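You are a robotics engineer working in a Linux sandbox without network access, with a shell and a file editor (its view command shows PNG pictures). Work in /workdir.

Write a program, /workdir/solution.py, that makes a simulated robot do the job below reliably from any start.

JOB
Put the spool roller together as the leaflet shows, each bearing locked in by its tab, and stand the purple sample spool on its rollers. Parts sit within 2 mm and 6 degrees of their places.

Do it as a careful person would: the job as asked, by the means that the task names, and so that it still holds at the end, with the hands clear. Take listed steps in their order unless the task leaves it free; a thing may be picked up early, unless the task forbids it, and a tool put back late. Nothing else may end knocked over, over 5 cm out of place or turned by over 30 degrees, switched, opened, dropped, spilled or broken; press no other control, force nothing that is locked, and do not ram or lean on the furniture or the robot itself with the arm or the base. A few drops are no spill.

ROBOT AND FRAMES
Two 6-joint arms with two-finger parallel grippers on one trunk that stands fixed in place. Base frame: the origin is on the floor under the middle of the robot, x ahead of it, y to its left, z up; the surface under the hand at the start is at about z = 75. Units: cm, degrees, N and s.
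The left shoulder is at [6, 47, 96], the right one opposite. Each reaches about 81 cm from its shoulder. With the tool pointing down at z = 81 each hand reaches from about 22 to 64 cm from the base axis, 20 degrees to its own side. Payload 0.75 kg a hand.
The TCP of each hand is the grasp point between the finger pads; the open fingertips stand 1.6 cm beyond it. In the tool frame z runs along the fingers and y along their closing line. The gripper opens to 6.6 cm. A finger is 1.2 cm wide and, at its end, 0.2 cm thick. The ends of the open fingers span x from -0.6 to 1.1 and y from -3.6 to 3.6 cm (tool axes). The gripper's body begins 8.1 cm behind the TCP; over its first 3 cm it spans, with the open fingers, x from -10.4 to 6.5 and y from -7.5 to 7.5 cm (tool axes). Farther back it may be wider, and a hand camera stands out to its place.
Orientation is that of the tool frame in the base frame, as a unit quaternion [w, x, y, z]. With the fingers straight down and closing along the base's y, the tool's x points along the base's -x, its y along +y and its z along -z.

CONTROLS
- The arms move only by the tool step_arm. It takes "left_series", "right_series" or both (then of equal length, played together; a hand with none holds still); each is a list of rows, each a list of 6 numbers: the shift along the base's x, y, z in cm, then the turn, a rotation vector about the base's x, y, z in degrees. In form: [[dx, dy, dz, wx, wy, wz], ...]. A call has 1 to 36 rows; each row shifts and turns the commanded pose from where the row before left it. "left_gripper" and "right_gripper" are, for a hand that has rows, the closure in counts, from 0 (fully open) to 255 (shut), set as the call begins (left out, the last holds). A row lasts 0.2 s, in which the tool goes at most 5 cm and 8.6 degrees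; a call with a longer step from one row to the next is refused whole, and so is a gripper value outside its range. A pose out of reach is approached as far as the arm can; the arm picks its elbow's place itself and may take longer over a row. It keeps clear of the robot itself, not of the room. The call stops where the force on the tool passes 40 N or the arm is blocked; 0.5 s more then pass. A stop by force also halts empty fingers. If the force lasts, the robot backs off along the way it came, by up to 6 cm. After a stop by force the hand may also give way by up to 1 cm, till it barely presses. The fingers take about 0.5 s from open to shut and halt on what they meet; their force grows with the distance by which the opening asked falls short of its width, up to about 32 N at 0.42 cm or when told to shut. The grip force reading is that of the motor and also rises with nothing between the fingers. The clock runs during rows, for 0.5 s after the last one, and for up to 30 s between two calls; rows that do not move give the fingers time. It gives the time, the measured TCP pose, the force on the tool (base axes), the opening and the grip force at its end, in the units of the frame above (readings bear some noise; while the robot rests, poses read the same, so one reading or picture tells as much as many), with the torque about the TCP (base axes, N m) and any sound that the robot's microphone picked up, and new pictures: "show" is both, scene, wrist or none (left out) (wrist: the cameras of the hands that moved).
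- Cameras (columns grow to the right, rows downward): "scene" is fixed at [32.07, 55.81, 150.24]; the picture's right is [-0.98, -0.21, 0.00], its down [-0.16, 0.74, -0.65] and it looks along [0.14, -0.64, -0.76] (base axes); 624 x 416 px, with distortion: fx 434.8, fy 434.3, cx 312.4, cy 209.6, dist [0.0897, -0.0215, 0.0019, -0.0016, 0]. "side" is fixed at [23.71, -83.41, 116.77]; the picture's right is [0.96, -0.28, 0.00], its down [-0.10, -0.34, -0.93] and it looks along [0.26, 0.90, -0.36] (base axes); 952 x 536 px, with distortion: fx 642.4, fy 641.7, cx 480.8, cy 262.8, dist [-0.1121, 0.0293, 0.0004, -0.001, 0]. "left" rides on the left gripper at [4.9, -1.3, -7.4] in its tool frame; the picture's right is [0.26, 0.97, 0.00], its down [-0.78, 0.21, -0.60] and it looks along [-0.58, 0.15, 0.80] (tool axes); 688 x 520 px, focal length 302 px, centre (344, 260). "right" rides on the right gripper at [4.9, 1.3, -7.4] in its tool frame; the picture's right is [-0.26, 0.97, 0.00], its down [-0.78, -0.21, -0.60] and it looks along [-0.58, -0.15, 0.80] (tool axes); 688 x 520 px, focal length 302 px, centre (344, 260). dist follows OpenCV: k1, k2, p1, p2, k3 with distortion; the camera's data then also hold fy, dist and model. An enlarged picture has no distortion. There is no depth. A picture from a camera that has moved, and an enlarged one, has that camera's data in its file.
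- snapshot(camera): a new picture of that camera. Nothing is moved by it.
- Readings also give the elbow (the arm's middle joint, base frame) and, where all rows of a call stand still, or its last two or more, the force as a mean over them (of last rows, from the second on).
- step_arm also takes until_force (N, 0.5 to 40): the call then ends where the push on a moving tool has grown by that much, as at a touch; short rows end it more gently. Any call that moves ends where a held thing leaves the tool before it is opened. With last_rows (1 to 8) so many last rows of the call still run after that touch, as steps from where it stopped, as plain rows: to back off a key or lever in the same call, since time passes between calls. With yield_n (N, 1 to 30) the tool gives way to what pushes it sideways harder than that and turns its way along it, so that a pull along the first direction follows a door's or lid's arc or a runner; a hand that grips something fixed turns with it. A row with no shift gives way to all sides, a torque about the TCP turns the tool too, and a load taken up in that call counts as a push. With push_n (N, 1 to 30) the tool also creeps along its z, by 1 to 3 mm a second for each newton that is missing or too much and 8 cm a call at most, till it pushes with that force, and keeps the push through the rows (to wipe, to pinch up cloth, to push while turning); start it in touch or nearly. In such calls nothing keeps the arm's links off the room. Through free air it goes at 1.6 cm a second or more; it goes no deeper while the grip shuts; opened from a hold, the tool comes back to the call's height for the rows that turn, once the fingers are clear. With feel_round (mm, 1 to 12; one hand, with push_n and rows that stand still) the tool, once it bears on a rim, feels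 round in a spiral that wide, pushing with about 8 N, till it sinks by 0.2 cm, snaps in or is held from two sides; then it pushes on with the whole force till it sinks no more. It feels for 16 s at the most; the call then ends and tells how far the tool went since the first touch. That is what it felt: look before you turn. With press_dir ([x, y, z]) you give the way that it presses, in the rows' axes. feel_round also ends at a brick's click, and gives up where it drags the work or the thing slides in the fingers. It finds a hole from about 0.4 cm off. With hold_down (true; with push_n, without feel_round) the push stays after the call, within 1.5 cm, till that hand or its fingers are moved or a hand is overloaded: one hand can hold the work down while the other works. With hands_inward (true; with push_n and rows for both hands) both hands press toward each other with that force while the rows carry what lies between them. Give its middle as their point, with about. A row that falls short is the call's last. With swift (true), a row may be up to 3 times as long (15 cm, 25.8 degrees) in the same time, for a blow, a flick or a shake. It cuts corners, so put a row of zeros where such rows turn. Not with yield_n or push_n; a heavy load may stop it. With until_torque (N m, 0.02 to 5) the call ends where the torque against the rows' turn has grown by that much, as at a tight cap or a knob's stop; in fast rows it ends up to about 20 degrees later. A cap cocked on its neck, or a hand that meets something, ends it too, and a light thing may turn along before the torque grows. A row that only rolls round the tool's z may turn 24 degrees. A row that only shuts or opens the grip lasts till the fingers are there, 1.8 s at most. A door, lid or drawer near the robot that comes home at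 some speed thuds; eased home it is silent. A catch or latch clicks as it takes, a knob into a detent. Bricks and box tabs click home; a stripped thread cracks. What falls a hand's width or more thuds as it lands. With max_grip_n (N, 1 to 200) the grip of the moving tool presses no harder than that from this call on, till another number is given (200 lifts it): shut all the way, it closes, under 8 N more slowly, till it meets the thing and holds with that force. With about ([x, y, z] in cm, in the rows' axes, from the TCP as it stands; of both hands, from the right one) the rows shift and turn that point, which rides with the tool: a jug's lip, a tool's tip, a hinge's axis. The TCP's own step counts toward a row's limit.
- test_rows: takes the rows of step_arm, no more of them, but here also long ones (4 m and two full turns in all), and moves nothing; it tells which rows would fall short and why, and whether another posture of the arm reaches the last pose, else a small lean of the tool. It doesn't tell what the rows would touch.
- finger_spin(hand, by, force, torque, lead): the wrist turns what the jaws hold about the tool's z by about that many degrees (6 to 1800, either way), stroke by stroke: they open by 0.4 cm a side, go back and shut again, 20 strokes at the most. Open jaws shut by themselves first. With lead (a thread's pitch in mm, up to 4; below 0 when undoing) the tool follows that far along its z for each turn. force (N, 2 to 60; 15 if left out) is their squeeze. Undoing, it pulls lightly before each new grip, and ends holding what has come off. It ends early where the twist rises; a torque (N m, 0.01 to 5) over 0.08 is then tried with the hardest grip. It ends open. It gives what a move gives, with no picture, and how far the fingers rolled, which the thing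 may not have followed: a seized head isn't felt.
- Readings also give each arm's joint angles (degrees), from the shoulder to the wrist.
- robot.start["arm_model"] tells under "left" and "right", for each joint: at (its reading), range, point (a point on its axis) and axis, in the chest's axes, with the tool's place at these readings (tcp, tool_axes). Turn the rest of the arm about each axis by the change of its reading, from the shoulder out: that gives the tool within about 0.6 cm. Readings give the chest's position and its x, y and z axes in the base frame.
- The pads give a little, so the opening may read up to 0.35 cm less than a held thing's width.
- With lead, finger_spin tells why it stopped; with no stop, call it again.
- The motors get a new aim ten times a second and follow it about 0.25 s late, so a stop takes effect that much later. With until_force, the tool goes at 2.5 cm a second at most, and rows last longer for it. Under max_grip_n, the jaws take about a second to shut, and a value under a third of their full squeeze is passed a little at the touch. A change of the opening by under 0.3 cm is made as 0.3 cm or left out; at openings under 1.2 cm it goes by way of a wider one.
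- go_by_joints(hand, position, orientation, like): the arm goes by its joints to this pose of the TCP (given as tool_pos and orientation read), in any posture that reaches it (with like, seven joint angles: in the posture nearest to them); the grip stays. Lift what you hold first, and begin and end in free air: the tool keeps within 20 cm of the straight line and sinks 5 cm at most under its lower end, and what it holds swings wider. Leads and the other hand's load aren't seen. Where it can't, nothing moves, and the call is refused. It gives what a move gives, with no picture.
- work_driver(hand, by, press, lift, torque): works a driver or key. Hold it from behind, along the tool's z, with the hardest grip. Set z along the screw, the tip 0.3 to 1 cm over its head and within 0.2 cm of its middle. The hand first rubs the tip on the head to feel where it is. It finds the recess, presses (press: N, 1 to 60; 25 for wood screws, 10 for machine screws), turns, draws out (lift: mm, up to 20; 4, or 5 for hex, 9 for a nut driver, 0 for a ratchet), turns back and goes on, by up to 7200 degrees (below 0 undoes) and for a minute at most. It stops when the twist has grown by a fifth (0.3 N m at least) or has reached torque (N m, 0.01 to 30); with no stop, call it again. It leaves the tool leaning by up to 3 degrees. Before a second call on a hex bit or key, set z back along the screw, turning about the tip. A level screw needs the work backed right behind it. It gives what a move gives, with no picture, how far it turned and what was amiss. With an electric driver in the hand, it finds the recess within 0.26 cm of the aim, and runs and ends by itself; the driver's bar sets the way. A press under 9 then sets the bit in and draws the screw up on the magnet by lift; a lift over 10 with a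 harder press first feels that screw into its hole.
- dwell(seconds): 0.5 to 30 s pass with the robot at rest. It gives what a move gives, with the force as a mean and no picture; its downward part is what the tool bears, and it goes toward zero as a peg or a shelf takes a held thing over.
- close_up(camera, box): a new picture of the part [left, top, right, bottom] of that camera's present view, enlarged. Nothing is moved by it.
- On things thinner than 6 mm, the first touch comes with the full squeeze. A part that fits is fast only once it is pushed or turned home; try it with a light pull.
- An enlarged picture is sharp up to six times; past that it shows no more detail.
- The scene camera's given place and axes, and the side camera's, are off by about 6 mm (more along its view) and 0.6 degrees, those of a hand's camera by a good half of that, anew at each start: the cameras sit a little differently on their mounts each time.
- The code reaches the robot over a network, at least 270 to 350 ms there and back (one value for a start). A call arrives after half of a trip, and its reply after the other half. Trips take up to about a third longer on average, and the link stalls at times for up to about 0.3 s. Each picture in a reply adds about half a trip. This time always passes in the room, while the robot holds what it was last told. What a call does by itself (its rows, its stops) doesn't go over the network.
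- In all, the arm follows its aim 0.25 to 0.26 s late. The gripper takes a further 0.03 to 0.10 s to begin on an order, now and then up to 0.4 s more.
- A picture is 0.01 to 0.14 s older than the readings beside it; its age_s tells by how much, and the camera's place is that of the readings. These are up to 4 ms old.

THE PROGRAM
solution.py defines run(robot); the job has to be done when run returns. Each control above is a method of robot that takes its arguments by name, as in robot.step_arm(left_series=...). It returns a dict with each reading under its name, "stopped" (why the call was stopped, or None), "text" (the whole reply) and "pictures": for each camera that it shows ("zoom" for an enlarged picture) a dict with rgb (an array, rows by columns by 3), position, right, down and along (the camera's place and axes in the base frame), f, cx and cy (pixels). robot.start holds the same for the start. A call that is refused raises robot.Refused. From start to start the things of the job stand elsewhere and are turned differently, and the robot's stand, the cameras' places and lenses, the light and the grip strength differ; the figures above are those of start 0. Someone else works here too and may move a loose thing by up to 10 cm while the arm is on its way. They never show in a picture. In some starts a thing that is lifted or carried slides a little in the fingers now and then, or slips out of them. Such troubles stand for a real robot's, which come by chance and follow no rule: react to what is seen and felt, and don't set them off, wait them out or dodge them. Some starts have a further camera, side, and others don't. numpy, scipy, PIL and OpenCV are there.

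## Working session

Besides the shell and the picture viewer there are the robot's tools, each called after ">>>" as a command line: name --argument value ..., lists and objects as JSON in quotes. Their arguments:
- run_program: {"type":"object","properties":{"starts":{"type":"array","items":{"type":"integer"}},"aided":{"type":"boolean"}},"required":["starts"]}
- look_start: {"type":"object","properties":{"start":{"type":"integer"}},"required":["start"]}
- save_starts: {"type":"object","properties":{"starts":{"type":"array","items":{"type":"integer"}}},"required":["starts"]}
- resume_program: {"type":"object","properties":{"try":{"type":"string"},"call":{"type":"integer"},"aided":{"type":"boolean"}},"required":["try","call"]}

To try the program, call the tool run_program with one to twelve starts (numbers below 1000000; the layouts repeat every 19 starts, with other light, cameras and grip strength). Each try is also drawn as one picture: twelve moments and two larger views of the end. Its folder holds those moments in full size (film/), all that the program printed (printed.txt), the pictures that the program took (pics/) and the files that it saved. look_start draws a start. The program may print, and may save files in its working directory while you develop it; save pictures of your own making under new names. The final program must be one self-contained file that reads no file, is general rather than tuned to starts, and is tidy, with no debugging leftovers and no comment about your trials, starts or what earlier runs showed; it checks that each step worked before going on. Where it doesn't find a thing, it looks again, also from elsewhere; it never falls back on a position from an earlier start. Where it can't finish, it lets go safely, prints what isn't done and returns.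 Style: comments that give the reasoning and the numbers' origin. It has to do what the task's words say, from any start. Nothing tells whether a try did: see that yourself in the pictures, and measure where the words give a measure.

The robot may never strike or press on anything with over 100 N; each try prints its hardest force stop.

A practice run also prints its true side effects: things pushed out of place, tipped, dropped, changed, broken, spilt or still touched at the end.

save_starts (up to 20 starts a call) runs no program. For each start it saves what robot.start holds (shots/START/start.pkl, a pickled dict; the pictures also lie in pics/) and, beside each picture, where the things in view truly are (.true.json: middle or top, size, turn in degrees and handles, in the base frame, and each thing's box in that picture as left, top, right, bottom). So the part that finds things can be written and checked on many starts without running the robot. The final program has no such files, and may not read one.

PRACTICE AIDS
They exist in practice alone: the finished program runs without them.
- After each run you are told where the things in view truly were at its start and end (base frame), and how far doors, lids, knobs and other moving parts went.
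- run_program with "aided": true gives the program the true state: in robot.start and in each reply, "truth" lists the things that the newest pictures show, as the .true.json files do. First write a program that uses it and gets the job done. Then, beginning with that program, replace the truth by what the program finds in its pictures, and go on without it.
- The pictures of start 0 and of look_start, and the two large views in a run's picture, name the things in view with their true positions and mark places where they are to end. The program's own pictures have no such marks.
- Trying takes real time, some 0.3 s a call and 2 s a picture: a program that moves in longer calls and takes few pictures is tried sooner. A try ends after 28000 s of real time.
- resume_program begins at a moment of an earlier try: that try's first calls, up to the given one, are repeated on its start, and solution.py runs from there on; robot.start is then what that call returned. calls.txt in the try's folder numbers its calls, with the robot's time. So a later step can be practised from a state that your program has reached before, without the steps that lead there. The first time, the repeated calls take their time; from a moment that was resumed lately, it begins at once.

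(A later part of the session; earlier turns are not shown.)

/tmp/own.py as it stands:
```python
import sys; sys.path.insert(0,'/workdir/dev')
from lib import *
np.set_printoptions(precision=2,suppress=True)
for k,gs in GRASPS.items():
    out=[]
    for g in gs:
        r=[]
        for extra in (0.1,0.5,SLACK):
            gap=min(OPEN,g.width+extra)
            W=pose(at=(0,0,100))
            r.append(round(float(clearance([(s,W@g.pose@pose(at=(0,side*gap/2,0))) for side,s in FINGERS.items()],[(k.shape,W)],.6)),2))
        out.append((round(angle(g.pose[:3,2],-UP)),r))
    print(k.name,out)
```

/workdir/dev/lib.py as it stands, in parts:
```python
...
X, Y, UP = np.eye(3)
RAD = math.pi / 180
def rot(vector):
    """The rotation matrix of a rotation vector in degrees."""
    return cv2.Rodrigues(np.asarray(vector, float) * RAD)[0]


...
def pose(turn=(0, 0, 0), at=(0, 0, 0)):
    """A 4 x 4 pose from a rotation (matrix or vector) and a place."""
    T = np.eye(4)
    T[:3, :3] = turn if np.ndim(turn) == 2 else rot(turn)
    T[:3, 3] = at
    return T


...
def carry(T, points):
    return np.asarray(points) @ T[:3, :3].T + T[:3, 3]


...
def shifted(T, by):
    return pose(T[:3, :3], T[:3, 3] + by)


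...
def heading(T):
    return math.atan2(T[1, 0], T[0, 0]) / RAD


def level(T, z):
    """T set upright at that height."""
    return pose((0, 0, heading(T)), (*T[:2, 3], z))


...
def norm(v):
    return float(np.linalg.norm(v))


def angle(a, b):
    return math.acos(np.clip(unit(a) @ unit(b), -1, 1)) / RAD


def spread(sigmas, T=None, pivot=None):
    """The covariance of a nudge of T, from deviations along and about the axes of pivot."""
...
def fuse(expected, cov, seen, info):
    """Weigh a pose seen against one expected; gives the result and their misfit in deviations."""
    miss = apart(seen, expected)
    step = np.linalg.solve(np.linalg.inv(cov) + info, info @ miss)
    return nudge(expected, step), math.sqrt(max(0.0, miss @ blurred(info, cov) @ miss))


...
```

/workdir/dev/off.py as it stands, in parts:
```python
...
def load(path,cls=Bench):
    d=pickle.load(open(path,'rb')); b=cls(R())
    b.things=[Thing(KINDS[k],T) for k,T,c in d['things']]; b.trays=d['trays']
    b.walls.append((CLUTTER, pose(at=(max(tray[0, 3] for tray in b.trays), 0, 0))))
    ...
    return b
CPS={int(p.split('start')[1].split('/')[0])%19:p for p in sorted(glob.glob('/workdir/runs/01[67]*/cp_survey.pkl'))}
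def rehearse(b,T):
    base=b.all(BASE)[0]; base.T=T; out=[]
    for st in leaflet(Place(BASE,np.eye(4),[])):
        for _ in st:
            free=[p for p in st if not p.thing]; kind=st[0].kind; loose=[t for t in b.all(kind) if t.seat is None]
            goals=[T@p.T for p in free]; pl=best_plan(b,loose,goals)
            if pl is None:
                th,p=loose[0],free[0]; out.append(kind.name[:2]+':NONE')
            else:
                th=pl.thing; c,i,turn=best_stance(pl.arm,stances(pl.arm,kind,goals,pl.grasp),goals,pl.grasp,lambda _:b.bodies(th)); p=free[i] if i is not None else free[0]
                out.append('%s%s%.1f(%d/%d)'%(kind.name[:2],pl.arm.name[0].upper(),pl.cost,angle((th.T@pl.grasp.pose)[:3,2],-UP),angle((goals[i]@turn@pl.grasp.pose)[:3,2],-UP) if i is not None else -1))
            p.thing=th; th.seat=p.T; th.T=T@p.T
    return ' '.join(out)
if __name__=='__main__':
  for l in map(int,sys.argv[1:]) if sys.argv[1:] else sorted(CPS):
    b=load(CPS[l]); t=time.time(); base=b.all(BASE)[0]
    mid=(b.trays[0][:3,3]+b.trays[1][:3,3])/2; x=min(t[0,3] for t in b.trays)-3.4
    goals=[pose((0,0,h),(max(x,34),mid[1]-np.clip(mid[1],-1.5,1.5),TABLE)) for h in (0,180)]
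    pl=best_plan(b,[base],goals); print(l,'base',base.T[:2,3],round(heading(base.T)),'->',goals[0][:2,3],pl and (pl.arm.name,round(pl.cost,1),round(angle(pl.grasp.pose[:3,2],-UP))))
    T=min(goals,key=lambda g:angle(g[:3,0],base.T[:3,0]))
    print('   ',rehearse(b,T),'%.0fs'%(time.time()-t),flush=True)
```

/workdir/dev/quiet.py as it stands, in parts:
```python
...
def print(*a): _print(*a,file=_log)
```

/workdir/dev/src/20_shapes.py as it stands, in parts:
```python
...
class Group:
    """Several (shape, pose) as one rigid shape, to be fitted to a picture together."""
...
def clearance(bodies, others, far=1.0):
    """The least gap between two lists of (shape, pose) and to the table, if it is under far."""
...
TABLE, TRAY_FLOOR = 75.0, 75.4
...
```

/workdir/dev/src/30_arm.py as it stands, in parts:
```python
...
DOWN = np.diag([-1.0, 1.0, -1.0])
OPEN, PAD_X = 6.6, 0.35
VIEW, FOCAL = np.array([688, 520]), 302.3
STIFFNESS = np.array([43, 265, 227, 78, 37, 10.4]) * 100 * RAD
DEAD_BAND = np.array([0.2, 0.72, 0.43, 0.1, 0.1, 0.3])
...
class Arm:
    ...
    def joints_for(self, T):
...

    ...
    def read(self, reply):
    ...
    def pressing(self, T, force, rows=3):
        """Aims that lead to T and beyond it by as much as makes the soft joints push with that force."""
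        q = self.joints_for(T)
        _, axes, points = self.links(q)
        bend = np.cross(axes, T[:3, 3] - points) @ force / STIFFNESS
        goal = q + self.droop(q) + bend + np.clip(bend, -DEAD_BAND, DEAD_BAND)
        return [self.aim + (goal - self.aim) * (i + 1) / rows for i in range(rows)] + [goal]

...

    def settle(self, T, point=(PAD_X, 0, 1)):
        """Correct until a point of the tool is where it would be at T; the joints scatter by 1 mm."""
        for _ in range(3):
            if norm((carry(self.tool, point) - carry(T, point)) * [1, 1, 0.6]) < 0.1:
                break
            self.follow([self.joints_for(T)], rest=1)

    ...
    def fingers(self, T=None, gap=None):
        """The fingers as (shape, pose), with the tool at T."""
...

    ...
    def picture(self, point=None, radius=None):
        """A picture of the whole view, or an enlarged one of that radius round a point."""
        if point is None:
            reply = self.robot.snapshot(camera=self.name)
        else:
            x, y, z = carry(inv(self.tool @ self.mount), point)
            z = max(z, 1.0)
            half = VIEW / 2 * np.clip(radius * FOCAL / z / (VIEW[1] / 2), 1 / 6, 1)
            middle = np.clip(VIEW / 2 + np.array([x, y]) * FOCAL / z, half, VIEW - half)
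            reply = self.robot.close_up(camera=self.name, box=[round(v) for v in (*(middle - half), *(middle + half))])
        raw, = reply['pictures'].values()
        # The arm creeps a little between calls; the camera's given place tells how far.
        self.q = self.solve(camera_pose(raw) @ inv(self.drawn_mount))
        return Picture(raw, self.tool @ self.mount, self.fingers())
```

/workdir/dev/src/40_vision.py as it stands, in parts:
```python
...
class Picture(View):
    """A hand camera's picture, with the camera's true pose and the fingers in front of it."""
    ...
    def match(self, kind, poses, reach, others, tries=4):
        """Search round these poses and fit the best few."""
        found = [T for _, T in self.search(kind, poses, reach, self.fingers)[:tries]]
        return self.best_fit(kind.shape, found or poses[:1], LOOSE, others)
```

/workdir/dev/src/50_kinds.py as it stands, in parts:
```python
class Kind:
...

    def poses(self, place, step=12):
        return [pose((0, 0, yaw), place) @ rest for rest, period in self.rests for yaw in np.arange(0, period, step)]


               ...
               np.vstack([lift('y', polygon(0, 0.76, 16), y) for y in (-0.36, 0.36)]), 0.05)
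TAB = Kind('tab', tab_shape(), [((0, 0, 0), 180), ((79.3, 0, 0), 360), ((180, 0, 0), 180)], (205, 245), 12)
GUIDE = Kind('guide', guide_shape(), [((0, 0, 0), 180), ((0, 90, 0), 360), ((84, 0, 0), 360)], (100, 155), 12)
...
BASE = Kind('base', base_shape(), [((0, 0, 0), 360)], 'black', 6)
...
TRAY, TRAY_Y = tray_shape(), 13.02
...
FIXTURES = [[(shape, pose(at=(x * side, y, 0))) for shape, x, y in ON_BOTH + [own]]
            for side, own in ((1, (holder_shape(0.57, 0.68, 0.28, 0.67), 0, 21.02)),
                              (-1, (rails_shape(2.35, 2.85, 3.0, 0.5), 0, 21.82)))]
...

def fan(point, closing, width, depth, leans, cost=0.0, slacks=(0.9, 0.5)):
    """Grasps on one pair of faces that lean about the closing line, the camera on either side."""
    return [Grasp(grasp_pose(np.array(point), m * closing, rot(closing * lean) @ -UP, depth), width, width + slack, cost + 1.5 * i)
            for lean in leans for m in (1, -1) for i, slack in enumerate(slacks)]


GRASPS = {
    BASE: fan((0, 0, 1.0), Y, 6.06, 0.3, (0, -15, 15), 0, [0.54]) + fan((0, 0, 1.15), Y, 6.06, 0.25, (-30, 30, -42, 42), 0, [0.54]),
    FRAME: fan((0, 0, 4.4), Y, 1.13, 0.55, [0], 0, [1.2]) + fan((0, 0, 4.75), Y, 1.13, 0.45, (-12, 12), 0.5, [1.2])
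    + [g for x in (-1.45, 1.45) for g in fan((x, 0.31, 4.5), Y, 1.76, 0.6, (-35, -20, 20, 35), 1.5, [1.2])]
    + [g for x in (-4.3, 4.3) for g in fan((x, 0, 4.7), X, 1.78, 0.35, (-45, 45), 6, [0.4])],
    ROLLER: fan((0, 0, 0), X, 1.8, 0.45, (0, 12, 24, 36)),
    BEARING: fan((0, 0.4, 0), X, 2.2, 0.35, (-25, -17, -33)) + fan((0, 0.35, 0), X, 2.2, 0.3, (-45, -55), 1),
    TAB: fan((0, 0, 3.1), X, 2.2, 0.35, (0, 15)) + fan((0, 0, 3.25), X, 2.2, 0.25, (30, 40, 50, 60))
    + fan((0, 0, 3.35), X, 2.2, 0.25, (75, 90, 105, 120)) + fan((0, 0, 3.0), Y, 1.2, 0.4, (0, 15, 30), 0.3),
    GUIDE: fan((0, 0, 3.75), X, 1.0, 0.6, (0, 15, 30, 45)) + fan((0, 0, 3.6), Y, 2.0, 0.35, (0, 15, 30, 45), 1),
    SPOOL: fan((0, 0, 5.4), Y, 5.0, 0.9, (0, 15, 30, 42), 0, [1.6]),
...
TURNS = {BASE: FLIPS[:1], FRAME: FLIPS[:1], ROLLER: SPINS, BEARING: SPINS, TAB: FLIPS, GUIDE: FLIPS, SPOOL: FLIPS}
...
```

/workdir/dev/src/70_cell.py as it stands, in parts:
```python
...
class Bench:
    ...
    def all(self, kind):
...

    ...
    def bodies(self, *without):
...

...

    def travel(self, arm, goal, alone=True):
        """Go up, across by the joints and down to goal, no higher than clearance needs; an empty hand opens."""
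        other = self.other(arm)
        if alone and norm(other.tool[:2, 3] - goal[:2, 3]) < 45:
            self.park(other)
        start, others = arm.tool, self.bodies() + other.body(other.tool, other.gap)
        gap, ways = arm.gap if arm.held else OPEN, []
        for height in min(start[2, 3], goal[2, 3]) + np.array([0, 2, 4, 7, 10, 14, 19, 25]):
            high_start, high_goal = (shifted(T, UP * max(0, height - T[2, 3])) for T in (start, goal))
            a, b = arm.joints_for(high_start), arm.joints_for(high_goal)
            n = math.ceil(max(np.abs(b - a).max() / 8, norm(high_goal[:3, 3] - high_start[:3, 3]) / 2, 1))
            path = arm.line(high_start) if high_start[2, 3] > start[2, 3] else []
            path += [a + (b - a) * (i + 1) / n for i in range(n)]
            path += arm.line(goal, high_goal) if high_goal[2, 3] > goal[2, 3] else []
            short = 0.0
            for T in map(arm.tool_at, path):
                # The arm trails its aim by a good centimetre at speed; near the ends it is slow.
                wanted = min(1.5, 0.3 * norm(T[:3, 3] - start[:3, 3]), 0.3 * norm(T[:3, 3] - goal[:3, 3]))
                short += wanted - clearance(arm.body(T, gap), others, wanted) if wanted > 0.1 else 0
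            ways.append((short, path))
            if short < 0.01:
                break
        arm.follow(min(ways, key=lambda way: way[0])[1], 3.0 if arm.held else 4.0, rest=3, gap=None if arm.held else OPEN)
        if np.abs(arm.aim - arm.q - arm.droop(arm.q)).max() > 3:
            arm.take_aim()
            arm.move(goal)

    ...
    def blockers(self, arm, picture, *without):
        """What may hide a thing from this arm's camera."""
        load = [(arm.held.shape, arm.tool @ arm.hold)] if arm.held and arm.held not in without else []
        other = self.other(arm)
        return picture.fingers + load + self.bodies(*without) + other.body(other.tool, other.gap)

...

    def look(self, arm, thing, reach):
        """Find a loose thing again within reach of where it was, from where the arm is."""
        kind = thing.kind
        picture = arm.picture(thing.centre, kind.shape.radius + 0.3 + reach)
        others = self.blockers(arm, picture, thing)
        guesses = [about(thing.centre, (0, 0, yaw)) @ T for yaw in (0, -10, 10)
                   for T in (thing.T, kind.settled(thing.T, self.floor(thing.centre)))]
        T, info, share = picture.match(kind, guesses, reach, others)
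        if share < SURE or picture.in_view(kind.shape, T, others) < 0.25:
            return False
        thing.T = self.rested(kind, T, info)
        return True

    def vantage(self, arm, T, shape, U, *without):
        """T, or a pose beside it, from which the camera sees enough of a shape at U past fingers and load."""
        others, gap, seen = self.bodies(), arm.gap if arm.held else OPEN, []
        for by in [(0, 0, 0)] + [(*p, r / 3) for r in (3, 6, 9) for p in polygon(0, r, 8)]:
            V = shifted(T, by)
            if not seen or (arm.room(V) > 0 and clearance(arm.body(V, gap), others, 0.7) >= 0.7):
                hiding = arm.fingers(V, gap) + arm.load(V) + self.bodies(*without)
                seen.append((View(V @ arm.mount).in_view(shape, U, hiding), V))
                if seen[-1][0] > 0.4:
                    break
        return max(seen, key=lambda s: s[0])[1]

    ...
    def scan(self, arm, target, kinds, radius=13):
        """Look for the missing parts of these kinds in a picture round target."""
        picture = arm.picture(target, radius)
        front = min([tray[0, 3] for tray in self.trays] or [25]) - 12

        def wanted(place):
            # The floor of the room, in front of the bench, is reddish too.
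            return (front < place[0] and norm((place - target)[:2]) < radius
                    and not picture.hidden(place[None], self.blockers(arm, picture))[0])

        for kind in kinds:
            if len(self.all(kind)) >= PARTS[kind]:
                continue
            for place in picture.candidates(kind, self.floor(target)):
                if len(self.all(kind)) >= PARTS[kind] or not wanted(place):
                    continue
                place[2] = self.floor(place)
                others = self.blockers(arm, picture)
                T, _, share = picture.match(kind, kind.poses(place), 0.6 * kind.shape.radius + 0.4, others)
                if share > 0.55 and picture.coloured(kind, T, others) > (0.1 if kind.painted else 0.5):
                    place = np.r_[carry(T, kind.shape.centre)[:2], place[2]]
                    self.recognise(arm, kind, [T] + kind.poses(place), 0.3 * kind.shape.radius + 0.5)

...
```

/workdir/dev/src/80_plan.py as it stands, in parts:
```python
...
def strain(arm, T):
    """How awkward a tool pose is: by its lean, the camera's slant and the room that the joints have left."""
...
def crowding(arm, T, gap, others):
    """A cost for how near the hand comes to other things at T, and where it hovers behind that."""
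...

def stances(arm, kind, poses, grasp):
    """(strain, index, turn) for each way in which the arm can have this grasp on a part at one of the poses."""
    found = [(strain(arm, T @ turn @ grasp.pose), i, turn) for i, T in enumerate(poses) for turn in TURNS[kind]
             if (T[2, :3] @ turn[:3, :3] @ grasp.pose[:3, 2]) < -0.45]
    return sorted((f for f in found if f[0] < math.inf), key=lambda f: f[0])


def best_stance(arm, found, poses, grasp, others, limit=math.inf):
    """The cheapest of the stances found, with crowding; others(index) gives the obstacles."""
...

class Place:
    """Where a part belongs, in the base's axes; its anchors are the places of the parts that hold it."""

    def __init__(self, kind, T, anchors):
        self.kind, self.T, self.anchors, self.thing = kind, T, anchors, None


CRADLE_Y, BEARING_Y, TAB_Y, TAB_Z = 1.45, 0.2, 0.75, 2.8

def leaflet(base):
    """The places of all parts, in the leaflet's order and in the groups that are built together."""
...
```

View /tmp/m.png

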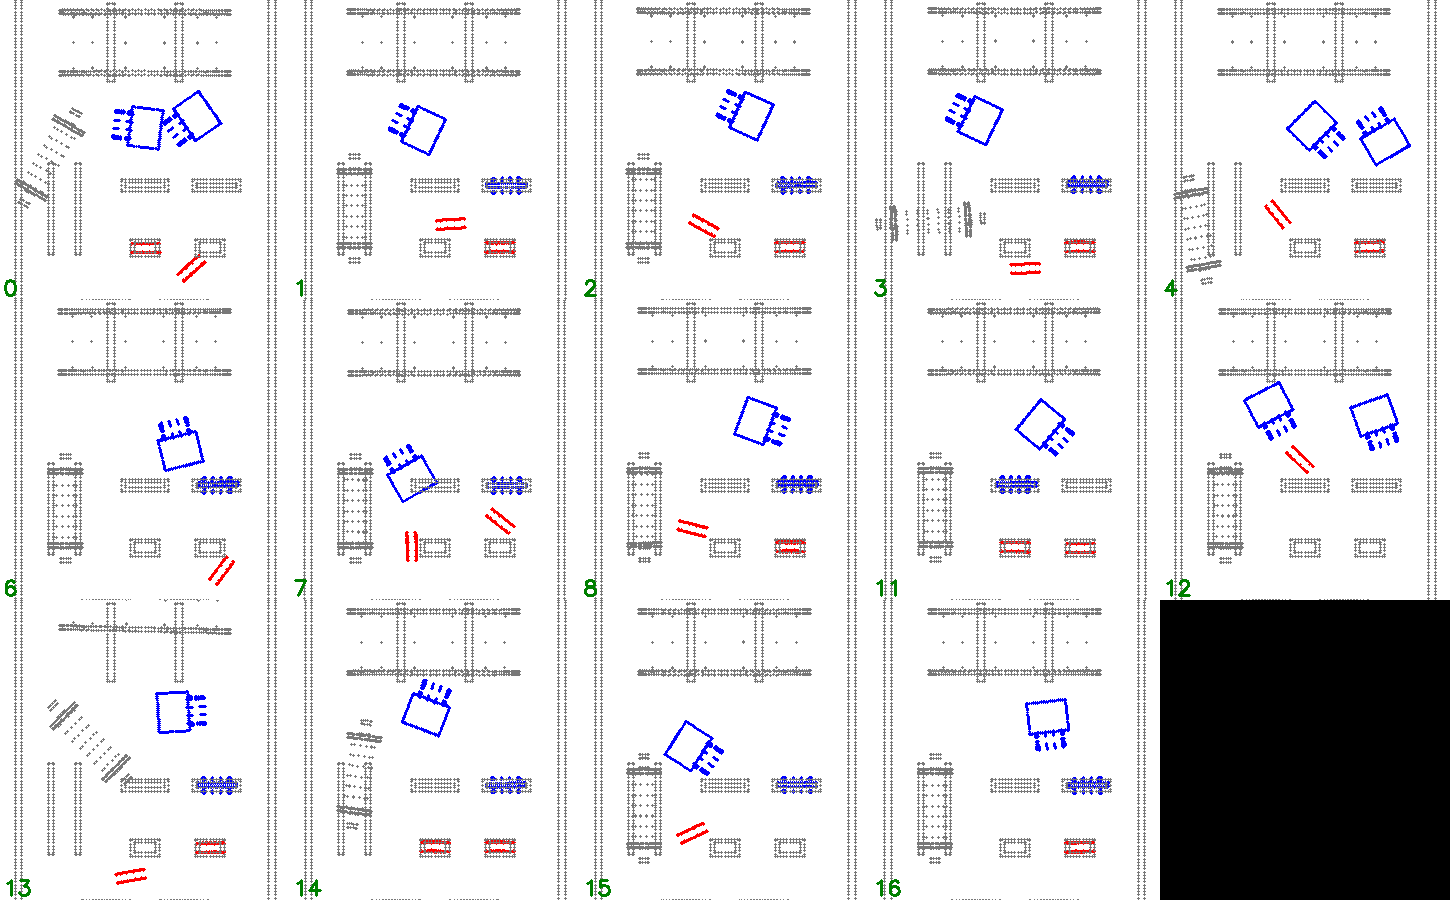

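```bash
cd /workdir/dev; python3 - <<'E'
def sub(p,a,b):
    s=open(p).read(); assert s.count(a)==1,(p,a); open(p,'w').write(s.replace(a,b))
K='src/50_kinds.py'
sub(K,"def fan(point, closing, width, depth, leans, cost=0.0, slacks=(0.9, 0.5)):","def fan(point, closing, width, depth, leans, cost=0.0, slacks=(0.9, 0.5), ahead=-UP):")
sub(K,"rot(closing * lean) @ -UP, depth)","rot(closing * lean) @ ahead, depth)")
sub(K,"fan((0, 0.35, 0), X, 2.2, 0.3, (-45, -55), 1),","fan((0, 0.4, 0), X, 2.2, 0.25, (-45, -55), 1)\n    + fan((0, 0, 0.5), Y, 0.7, 0.3, [0], 1),")
sub(K,"fan((0, 0, 3.0), Y, 1.2, 0.4, (0, 15, 30), 0.3),","""fan((0, 0, 3.0), Y, 1.2, 0.4, (0, 15, 30), 0.3)
    + [g for lean in (-35, -20, 0, 20, 35) for g in fan((0.3 * np.sign(lean), 0.17 + 0.5 * abs(math.sin(lean * RAD)), 3.0), UP, 1.2, 0, [lean], 2, [1.0], -Y)],""")
sub(K,"[((0, 0, 0), 180), ((79.3, 0, 0), 360), ((180, 0, 0), 180)]","[((79.3, 0, 0), 360), ((0, 0, 0), 180), ((180, 0, 0), 180)]")
sub(K,"    def poses(self, place, step=12):\n        return [pose((0, 0, yaw), place) @ rest for rest, period in self.rests for yaw in np.arange(0, period, step)]",
"    def poses(self, place, step=12, rests=None):\n        return [pose((0, 0, yaw), place) @ rest for rest, period in self.rests[:rests] for yaw in np.arange(0, period, step)]")
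open(K,'a').write('''def joined(kind, members):
    """Several (shape, pose) as a kind of their own, to be sought by the colour of kind."""
    group = copy.copy(kind)
    group.shape = Group(members)
    group.spots = np.vstack([np.zeros((0, 3))] + [carry(T, kind.spots) for shape, T in members if shape is kind.shape])
    return group


''')
sub('src/30_arm.py',"return Picture(raw, self.tool @ self.mount, self.fingers())","return Picture(raw, self.tool @ self.mount, self.fingers() + self.load(self.tool))")
sub('src/30_arm.py',"np.cross(axes, T[:3, 3] - points)","np.cross(axes, carry(T, PAD) - points)")
sub('src/30_arm.py',"point=(PAD_X, 0, 1)","point=PAD")
sub('src/30_arm.py',"OPEN, PAD_X = 6.6, 0.35\n","OPEN, PAD_X = 6.6, 0.35\nPAD = np.array([PAD_X, 0, 1.2])\n")
sub('src/40_vision.py',"found or poses[:1]","found + poses[:1]")
C='src/70_cell.py'
sub(C,'''        load = [(arm.held.shape, arm.tool @ arm.hold)] if arm.held and arm.held not in without else []
''','')
sub(C,"picture.fingers + load + self.bodies","picture.fingers + self.bodies")
sub(C,'''    def look(self, arm, thing, reach):''','''    def look(self, arm, thing, reach, picture=None):''')
sub(C,'''        picture = arm.picture(thing.centre, kind.shape.radius + 0.3 + reach)''','''        picture = picture or arm.picture(thing.centre, kind.shape.radius + 0.3 + reach)''')
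sub(C,'''    def vantage(''','''    def look_round(self, arm, thing):
        """Find a thing again, and its tray and neighbours, which the fingers have to pass."""
        picture = arm.picture(thing.centre, thing.shape.radius + 4)
        for i, members in enumerate(FIXTURES):
            if norm(carry(self.trays[i], (0, TRAY_Y, 0)) - thing.centre) < 15:
                holders = joined(TAB, [member for member in members if member[0] is not TRAY])
                others = picture.fingers + [(t.shape, t.T) for t in self.things]
                T, info, share = picture.match(holders, self.trays[i:i + 1], 0.8, others, 1)
                if share > 0.6:
                    self.trays[i] = level(fuse(self.trays[i], spread([0.4, 0.4, 0.05, 0.3, 0.3, 1]), T, info)[0], TRAY_FLOOR)
        for near in self.things:
            if near is not thing and near.seat is None and norm(near.centre - thing.centre) < thing.shape.radius + near.shape.radius + 2:
                self.look(arm, near, 0.8, picture)
        return self.look(arm, thing, 1.2)

    def vantage(''')
s=open('src/80_plan.py').read()
a=s.index('def stances('); b=s.index('class Place')
s=s[:a]+'''def best_stance(arm, kind, poses, grasp, others, limit=math.inf):
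    """The cheapest way under limit to have a grasp on a part at one of the poses: (cost, index, turn)."""
    found = [(strain(arm, T @ turn @ grasp.pose), i, turn) for i, T in enumerate(poses) for turn in TURNS[kind]
             if T[2, :3] @ turn[:3, :3] @ grasp.pose[:3, 2] < -0.45]
    best = (limit, None, None)
    for cost, i, turn in sorted(found, key=lambda f: f[0]):
        if cost >= best[0]:
            break
        cost += crowding(arm, poses[i] @ turn @ grasp.pose, grasp.gap, others)
        if cost < best[0]:
            best = (cost, i, turn)
    return best


Plan = collections.namedtuple('Plan', 'cost arm thing grasp')


def takes(bench, things):
    """All ways to take one of the things, the cheapest first."""
    found = []
    for thing, arm in itertools.product(things, bench.arms):
        others = bench.bodies(thing)
        for grasp in GRASPS[thing.kind]:
            cost, _, turn = best_stance(arm, thing.kind, [thing.T], grasp, others)
            if turn is not None:
                cost += grasp.cost + 0.003 * np.abs(arm.joints_for(thing.T @ turn @ grasp.pose) - arm.q).max()
                found.append(Plan(cost, arm, thing, grasp._replace(pose=turn @ grasp.pose)))
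    return sorted(found, key=lambda take: take.cost)


def best_plan(bench, options, goals):
    """The cheapest of these ways to take a thing with which it can be put at one of the goals, or None."""
    best, limit = None, math.inf
    for take in options:
        if take.cost >= limit:
            break
        cost, i, _ = best_stance(take.arm, take.thing.kind, goals, take.grasp, bench.bodies(take.thing), limit - take.cost)
        if i is not None:
            limit = take.cost + cost
            best = take._replace(cost=limit)
    return best


def free_spots(bench, thing, rests=1):
    """Poses in which the thing could lie clear of all else: on the trays, or on the bench between them."""
    middle = (bench.trays[0][:3, 3] + bench.trays[1][:3, 3]) / 2
    places = [carry(tray, (x, y, 0)) for y in (3.1, 15) for x in (0, -3, 3, -6, 6) for tray in bench.trays[::-1]]
    places += [np.r_[middle[:2] + (x, y), TABLE] for x in (-2, -5, 2, 6, 10) for y in (-8.8, 8.8, 0, -3, 3)]
    others, front = bench.bodies(thing), bench.front()
    return [T for place in places for T in thing.kind.poses(place, 30, rests) if carry(T, thing.shape.skin)[:, 0].min() > front
            and clearance([(thing.shape, shifted(T, 0.45 * UP))], others, 0.4) >= 0.4]


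def relay_plan(bench, things, goals):
    """Where no grasp suits both ends: a way to put a thing down so that one does, as (plan, spot)."""
    found = []
    for thing in things:
        options, now = takes(bench, [thing])[:12], thing.T
        for spot in free_spots(bench, thing) if options else []:
            first = best_plan(bench, options, [spot])
            thing.T = spot
            second = first and best_plan(bench, takes(bench, [thing]), goals)
            thing.T = now
            if second:
                found.append((first._replace(cost=first.cost + second.cost), spot))
            if len(found) >= 5:
                break
        if found:
            return min(found, key=lambda f: f[0].cost)
    return None, None


'''+s[b:]
s=s.replace("CRADLE_Y, BEARING_Y, TAB_Y, TAB_Z = 1.45","CRADLE_Y, BEARING_Y, TAB_Y, TAB_Z = 1.5")
open('src/80_plan.py','w').write(s)
sub(C,'''    def travel(''','''    def front(self):
        """The trays' near edge; the bench ends 2 cm before it."""
        return min([tray[0, 3] for tray in self.trays] or [23]) - 10.2

    def travel(''')
sub(C,"        front = min([tray[0, 3] for tray in self.trays] or [25]) - 12\n","")
sub(C,"(front < place[0]","(self.front() - 2 < place[0]")
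s=open('off.py').read()
a=s.index('def rehearse'); 
s=s[:a]+'''def rehearse(b,T):
    base=b.all(BASE)[0]; base.T=T; out=[]
    for st in leaflet(Place(BASE,np.eye(4),[])):
        for _ in st:
            free=[p for p in st if not p.thing]; kind=st[0].kind; loose=[t for t in b.all(kind) if t.seat is None]
            goals=[T@p.T for p in free]; pl=best_plan(b,takes(b,loose),goals)
            if pl is None:
                t0=time.time(); pl,spot=relay_plan(b,loose,goals)
                if pl:
                    out.append('[relay %s %.1f w%.1f lean %d to %s %ds]'%(pl.arm.name[0],pl.cost,pl.grasp.width,angle((pl.thing.T@pl.grasp.pose)[:3,2],-UP),spot[:2,3],time.time()-t0)); pl.thing.T=spot; pl=best_plan(b,takes(b,[pl.thing]),goals)
            if pl is None:
                th,p=loose[0],free[0]; out.append(kind.name[:2]+':NONE')
            else:
                th=pl.thing; c,i,turn=best_stance(pl.arm,kind,goals,pl.grasp,b.bodies(th)); p=free[i]
                out.append('%s%s%.0f(%d/%d)'%(kind.name[:2],pl.arm.name[0].upper(),pl.cost,angle((th.T@pl.grasp.pose)[:3,2],-UP),angle((goals[i]@turn@pl.grasp.pose)[:3,2],-UP)))
            p.thing=th; th.seat=p.T; th.T=T@p.T
    return ' '.join(out)
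if __name__=='__main__':
  for l in map(int,sys.argv[1:]) if sys.argv[1:] else sorted(CPS):
    b=load(CPS[l]); t=time.time(); base=b.all(BASE)[0]
    mid=(b.trays[0][:3,3]+b.trays[1][:3,3])/2; x=min(t[0,3] for t in b.trays)-3.4
    goals=[pose((0,0,h),(max(x,34),mid[1]-np.clip(mid[1],-1.5,1.5),TABLE)) for h in (0,)]
    pl=best_plan(b,takes(b,[base]),goals) or relay_plan(b,[base],goals); print(l,'base',base.T[:2,3],round(heading(base.T)),'->',goals[0][:2,3],(pl.arm.name,round(pl.cost,1),round(angle(pl.grasp.pose[:3,2],-UP))) if isinstance(pl,Plan) else ('relay',pl[0] and (pl[0].cost,pl[1][:2,3],heading(pl[1]))))
    print('   ',rehearse(b,goals[0]),'%.0fs'%(time.time()-t),flush=True)
'''
open('off.py','w').write(s)
E
./build.sh; python3 /tmp/own.py | grep ^tab | cut -c900-; (python3 off.py 0 1 2 3 4 6 7 > /tmp/o1 2>&1 &  python3 off.py 8 11 12 13 14 15 16 > /tmp/o2 2>&1; wait); cat /tmp/o1 /tmp/o2
```

```text
0 base [53.3 -4.4] 11 -> [43.7 -2.6] ('right', np.float64(4.3), 30)
    frR2(0/0) frL3(11/12) roR2(11/12) roL3(12/16) beR4(15/17) beL4(14/17) beR4(17/17) beL4(15/17) taL2(2/0) taL2(14/15) [relay r 14.2 w1.2 lean 35 to [ 51.7 -21.4] 1s] taR6(19/60) [relay r 11.1 w1.2 lean 23 to [ 48.7 -21.2] 1s] taR7(19/60) guL2(15/15) spR2(15/15) 9s
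1 base [54.6  7. ] 169 -> [41.3  4.9] ('left', np.float64(5.5), 15)
    frL2(0/0) frR3(11/12) roL2(0/0) roR3(11/26) beL4(16/17) beR4(17/17) beL4(15/17) beR4(17/17) taL1(2/0) taL1(2/0) taR2(0/0) [relay r 12.1 w1.2 lean 23 to [ 41.2 -12. ] 1s] taR7(19/60) guL1(0/0) spR8(30/30) 8s
2 base [62.8 -7.5] 16 -> [46.1 -6.1] ('right', np.float64(7.0), 42)
    frR2(0/0) frL5(20/20) roR2(0/0) roL6(24/26) beR4(17/17) beL4(16/17) beR4(17/17) beL6(25/25) taR1(1/0) taL2(13/15) taL4(29/30) [relay r 12.0 w1.2 lean 23 to [ 54.5 -26. ] 1s] taR7(19/60) guL3(15/15) spR2(15/15) 7s
3 base [35.9 -4.4] 1 -> [34.  -3.5] ('right', np.float64(2.1), 0)
    frR2(0/0) frL2(0/0) roR2(0/0) roL2(0/12) beR4(17/17) beL4(16/17) beR4(18/17) beL4(16/17) taR2(2/0) taL2(0/0) taL2(2/0) [relay r 13.9 w1.2 lean 36 to [ 26.7 -34.7] 1s] taR8(39/40) guL2(0/0) spR1(0/0) 10s
4 base [45.1 -7.1] 171 -> [42.5 -7.6] ('right', np.float64(1.9), 0)
    frR1(0/0) frL5(20/20) roR2(12/0) roL5(24/26) beR3(17/17) beL4(16/17) beR4(17/17) beL5(17/17) taL2(14/15) taL4(29/30) taR7(19/60) [relay r 10.9 w2.2 lean 26 to [ 49.7 -27.3] 1s] taR7(19/60) guL3(15/15) spR1(0/0) 8s
6 base [52.5 -3.9] -92 -> [42.9 -3.3] ('relay', (np.float64(7.470196240579941), array([44.3, -7.8]), 180.0))
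    frR2(0/0) frL3(11/12) roR2(0/0) roL3(12/26) beR4(17/17) beL4(14/17) beL4(16/17) [relay l 10.5 w2.2 lean 15 to [40.5 12.5] 10s] beR8(27/25) taR2(3/0) taL2(2/0) taL2(14/15) [relay r 11.1 w2.2 lean 26 to [ 48.  -21.9] 1s] taR7(19/60) guL2(15/15) spR2(15/15) 19s
7 base [49.7 -4.7] 162 -> [47.9 -2.9] ('relay', (np.float64(15.848139531780308), array([49.3, -4.4]), 90.0))
    frR3(11/12) frL4(19/20) roR2(0/12) roL4(12/26) beL4(13/17) beR4(20/17) beR4(17/17) beL5(25/25) taR2(0/0) taL2(11/15) taL4(29/30) [relay r 15.9 w1.2 lean 21 to [ 50.1 -21.7] 1s] taR6(19/60) guL2(15/15) spR6(30/30) 8s
8 base [43.  -0.6] -3 -> [34.  0.] ('right', np.float64(2.8), 15)
    frR2(0/0) frL2(0/0) roR2(0/0) roL2(0/0) beL4(16/17) beR4(19/17) beL4(16/17) beR4(21/17) taR2(2/0) taL2(2/0) taL2(2/0) taR8(38/40) guL2(0/0) spR1(0/0) 7s
11 base [55.8  5.8] -73 -> [42.1  4. ] ('left', np.float64(5.4), 30)
    frL2(0/0) frR3(11/12) roL2(0/0) roR3(12/26) beL4(16/17) beR4(16/17) beL4(15/17) beR5(21/17) taL1(1/0) taL1(2/0) taR2(2/0) taR6(28/50) guL1(1/0) spR6(30/30) 7s
12 base [ 36.3 -10.7] -10 -> [34.  -8.5] ('right', np.float64(1.8), 0)
    frR1(0/0) frR2(0/0) roR1(0/0) roL3(11/16) beL4(16/17) beR4(16/17) beL4(16/17) beR5(20/17) taL2(0/0) taL2(15/15) taR5(28/50) taR6(28/50) guL2(14/15) spR1(0/0) 8s
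13 base [50.8 -0.1] -5 -> [43.7  0. ] ('left', np.float64(5.7), 30)
    frL2(0/0) frR2(0/0) roR2(12/12) roL2(12/16) beL4(16/17) beR4(16/17) beL4(16/17) beR4(16/17) taL2(1/0) taR2(1/0) taL2(13/15) [relay r 11.0 w1.2 lean 22 to [ 45.9 -16.8] 1s] taR7(19/60) guL2(1/0) spR6(30/30) 8s
14 base [ 47.7 -10.7] 3 -> [42.8 -7.1] ('right', np.float64(1.9), 0)
    frR2(0/0) frL5(19/20) roR1(0/0) roL5(24/26) beR4(19/17) beL4(15/17) beR4(19/17) beL5(18/17) taR1(0/0) taL2(14/15) taL4(29/30) [relay r 18.7 w2.2 lean 41 to [ 39.2 -26.1] 1s] taR7(19/60) guL2(14/15) spR1(0/0) 8s
15 base [43.1 -9.6] 1 -> [34.  -8.1] ('right', np.float64(1.9), 0)
    frR1(0/0) frR3(12/12) roR2(0/0) roL3(12/16) beR4(17/17) beL4(16/17) beL4(15/17) beR5(17/17) taR1(0/0) taL2(0/0) taL2(12/15) [relay r 13.6 w1.2 lean 22 to [ 35.1 -25.8] 1s] taR7(29/50) guL2(14/15) spR1(0/0) 11s
16 base [56.6 -4.4] 4 -> [44.7 -3.6] ('right', np.float64(6.0), 30)
    frR2(0/0) frL4(11/12) roR2(0/0) roL3(11/26) beR4(17/17) beL4(17/17) beR4(17/17) beL4(17/17) taR2(2/0) taL2(10/15) taL4(29/30) taR6(28/50) guL2(15/15) spR2(15/15) 7sTraceback (most recent call last):
  File "/tmp/own.py", line 8, in <module>
    for extra in (0.1,0.5,SLACK):
                          ^^^^^
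NameError: name 'SLACK' is not defined
```

```bash
cd /workdir/dev; ls src
sed -i 's/0.1,0.5,SLACK/0.1,0.5,0.9/' /tmp/own.py; python3 /tmp/own.py | grep ^tab | rev | cut -c1-290 | rev; sed -n 1,35p src/80_plan.py
```

```text
10_geo.py
20_shapes.py
30_arm.py
40_vision.py
50_kinds.py
60_calib.py
70_cell.py
80_plan.py
HOVER = 7.0


def strain(arm, T):
    """How awkward a tool pose is: by its lean, the camera's slant and the room that the joints have left."""
    lean = angle(T[:3, 2], -UP)
    room = min(arm.room(T), arm.room(shifted(T, 4 * UP))) if lean < 62 else -1
    if room < 0:
        return math.inf
    slant = angle(T[:3, :3] @ ((PAD_X, 0, 2) - arm.mount[:3, 3]), -UP)
    return (lean / 30) ** 2 + max(0, slant - 50) / 15 + 0.3 * max(0, 10 - room) - 0.02 * arm.side * T[1, 3] + 1


def crowding(arm, T, gap, others):
    """A cost for how near the hand comes to other things at T, and where it hovers behind that."""
    cost, back = 0.0, back_off(T, HOVER)
    for bodies, least, wanted in ((arm.fingers(T, gap), 0.04, 0.35), (arm.bulk(T), 0.3, 1.3),
                                  (arm.fingers(back, OPEN) + arm.bulk(back), 0.3, 1.0)):
        room = clearance(bodies, others, wanted)
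        if room < least:
            return math.inf
        cost += 3 * ((wanted - room) / (wanted - least)) ** 2
    return cost


def best_stance(arm, kind, poses, grasp, others, limit=math.inf):
    """The cheapest way under limit to have a grasp on a part at one of the poses: (cost, index, turn)."""
    found = [(strain(arm, T @ turn @ grasp.pose), i, turn) for i, T in enumerate(poses) for turn in TURNS[kind]
             if T[2, :3] @ turn[:3, :3] @ grasp.pose[:3, 2] < -0.45]
    best = (limit, None, None)
    for cost, i, turn in sorted(found, key=lambda f: f[0]):
        if cost >= best[0]:
            break
        cost += crowding(arm, poses[i] @ turn @ grasp.pose, grasp.gap, others)
        if cost < best[0]:bash: rev: command not found
bash: rev: command not found
```

```bash
cd /workdir; ls dev dev/src; wc -l dev/src/*.py dev/*.py
```

```text
dev:
a1.py
a2.py
a3.py
base.py
base_fit.pkl
bearing_fit.pkl
build.sh
cal.pkl
cmp.py
dbg.py
dev.py
e1.py
e10.py
e11.py
e12.py
e13.py
e14.py
e2.py
e3.py
e4.py
e5.py
e6.py
e7.py
e8.py
e9.py
frame_fit.pkl
geo.py
guide_fit.pkl
lib.py
m_fing.py
m_frame.py
m_rest.py
mont.py
off.py
olddev.py
quiet.py
roller_fit.pkl
shape.py
spool_fit.pkl
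src
src_bak1
t1.py
t10.py
t2.py
t3.py
t4.py
t5.py
t6.py
t7.py
t8.py
t9.py
tab_fit.pkl
truth.pkl
x.py

dev/src:
10_geo.py
20_shapes.py
30_arm.py
40_vision.py
50_kinds.py
60_calib.py
70_cell.py
80_plan.py
   108 dev/src/10_geo.py
   356 dev/src/20_shapes.py
   207 dev/src/30_arm.py
   200 dev/src/40_vision.py
   100 dev/src/50_kinds.py
    59 dev/src/60_calib.py
   280 dev/src/70_cell.py
   119 dev/src/80_plan.py
    25 dev/a1.py
    19 dev/a2.py
    34 dev/a3.py
    63 dev/base.py
    15 dev/cmp.py
    10 dev/dbg.py
    43 dev/dev.py
    29 dev/e1.py
    29 dev/e10.py
    36 dev/e11.py
    27 dev/e12.py
    10 dev/e13.py
    14 dev/e14.py
    31 dev/e2.py
    41 dev/e3.py
    41 dev/e4.py
    57 dev/e5.py
    22 dev/e6.py
    19 dev/e7.py
    39 dev/e8.py
    54 dev/e9.py
    14 dev/geo.py
  1429 dev/lib.py
    68 dev/m_fing.py
    34 dev/m_frame.py
    77 dev/m_rest.py
    10 dev/mont.py
    38 dev/off.py
   107 dev/olddev.py
     3 dev/quiet.py
   144 dev/shape.py
    12 dev/t1.py
    26 dev/t10.py
    32 dev/t2.py
     6 dev/t3.py
    12 dev/t4.py
    11 dev/t5.py
     8 dev/t6.py
    14 dev/t7.py
    25 dev/t8.py
    31 dev/t9.py
    33 dev/x.py
  4221 total
```

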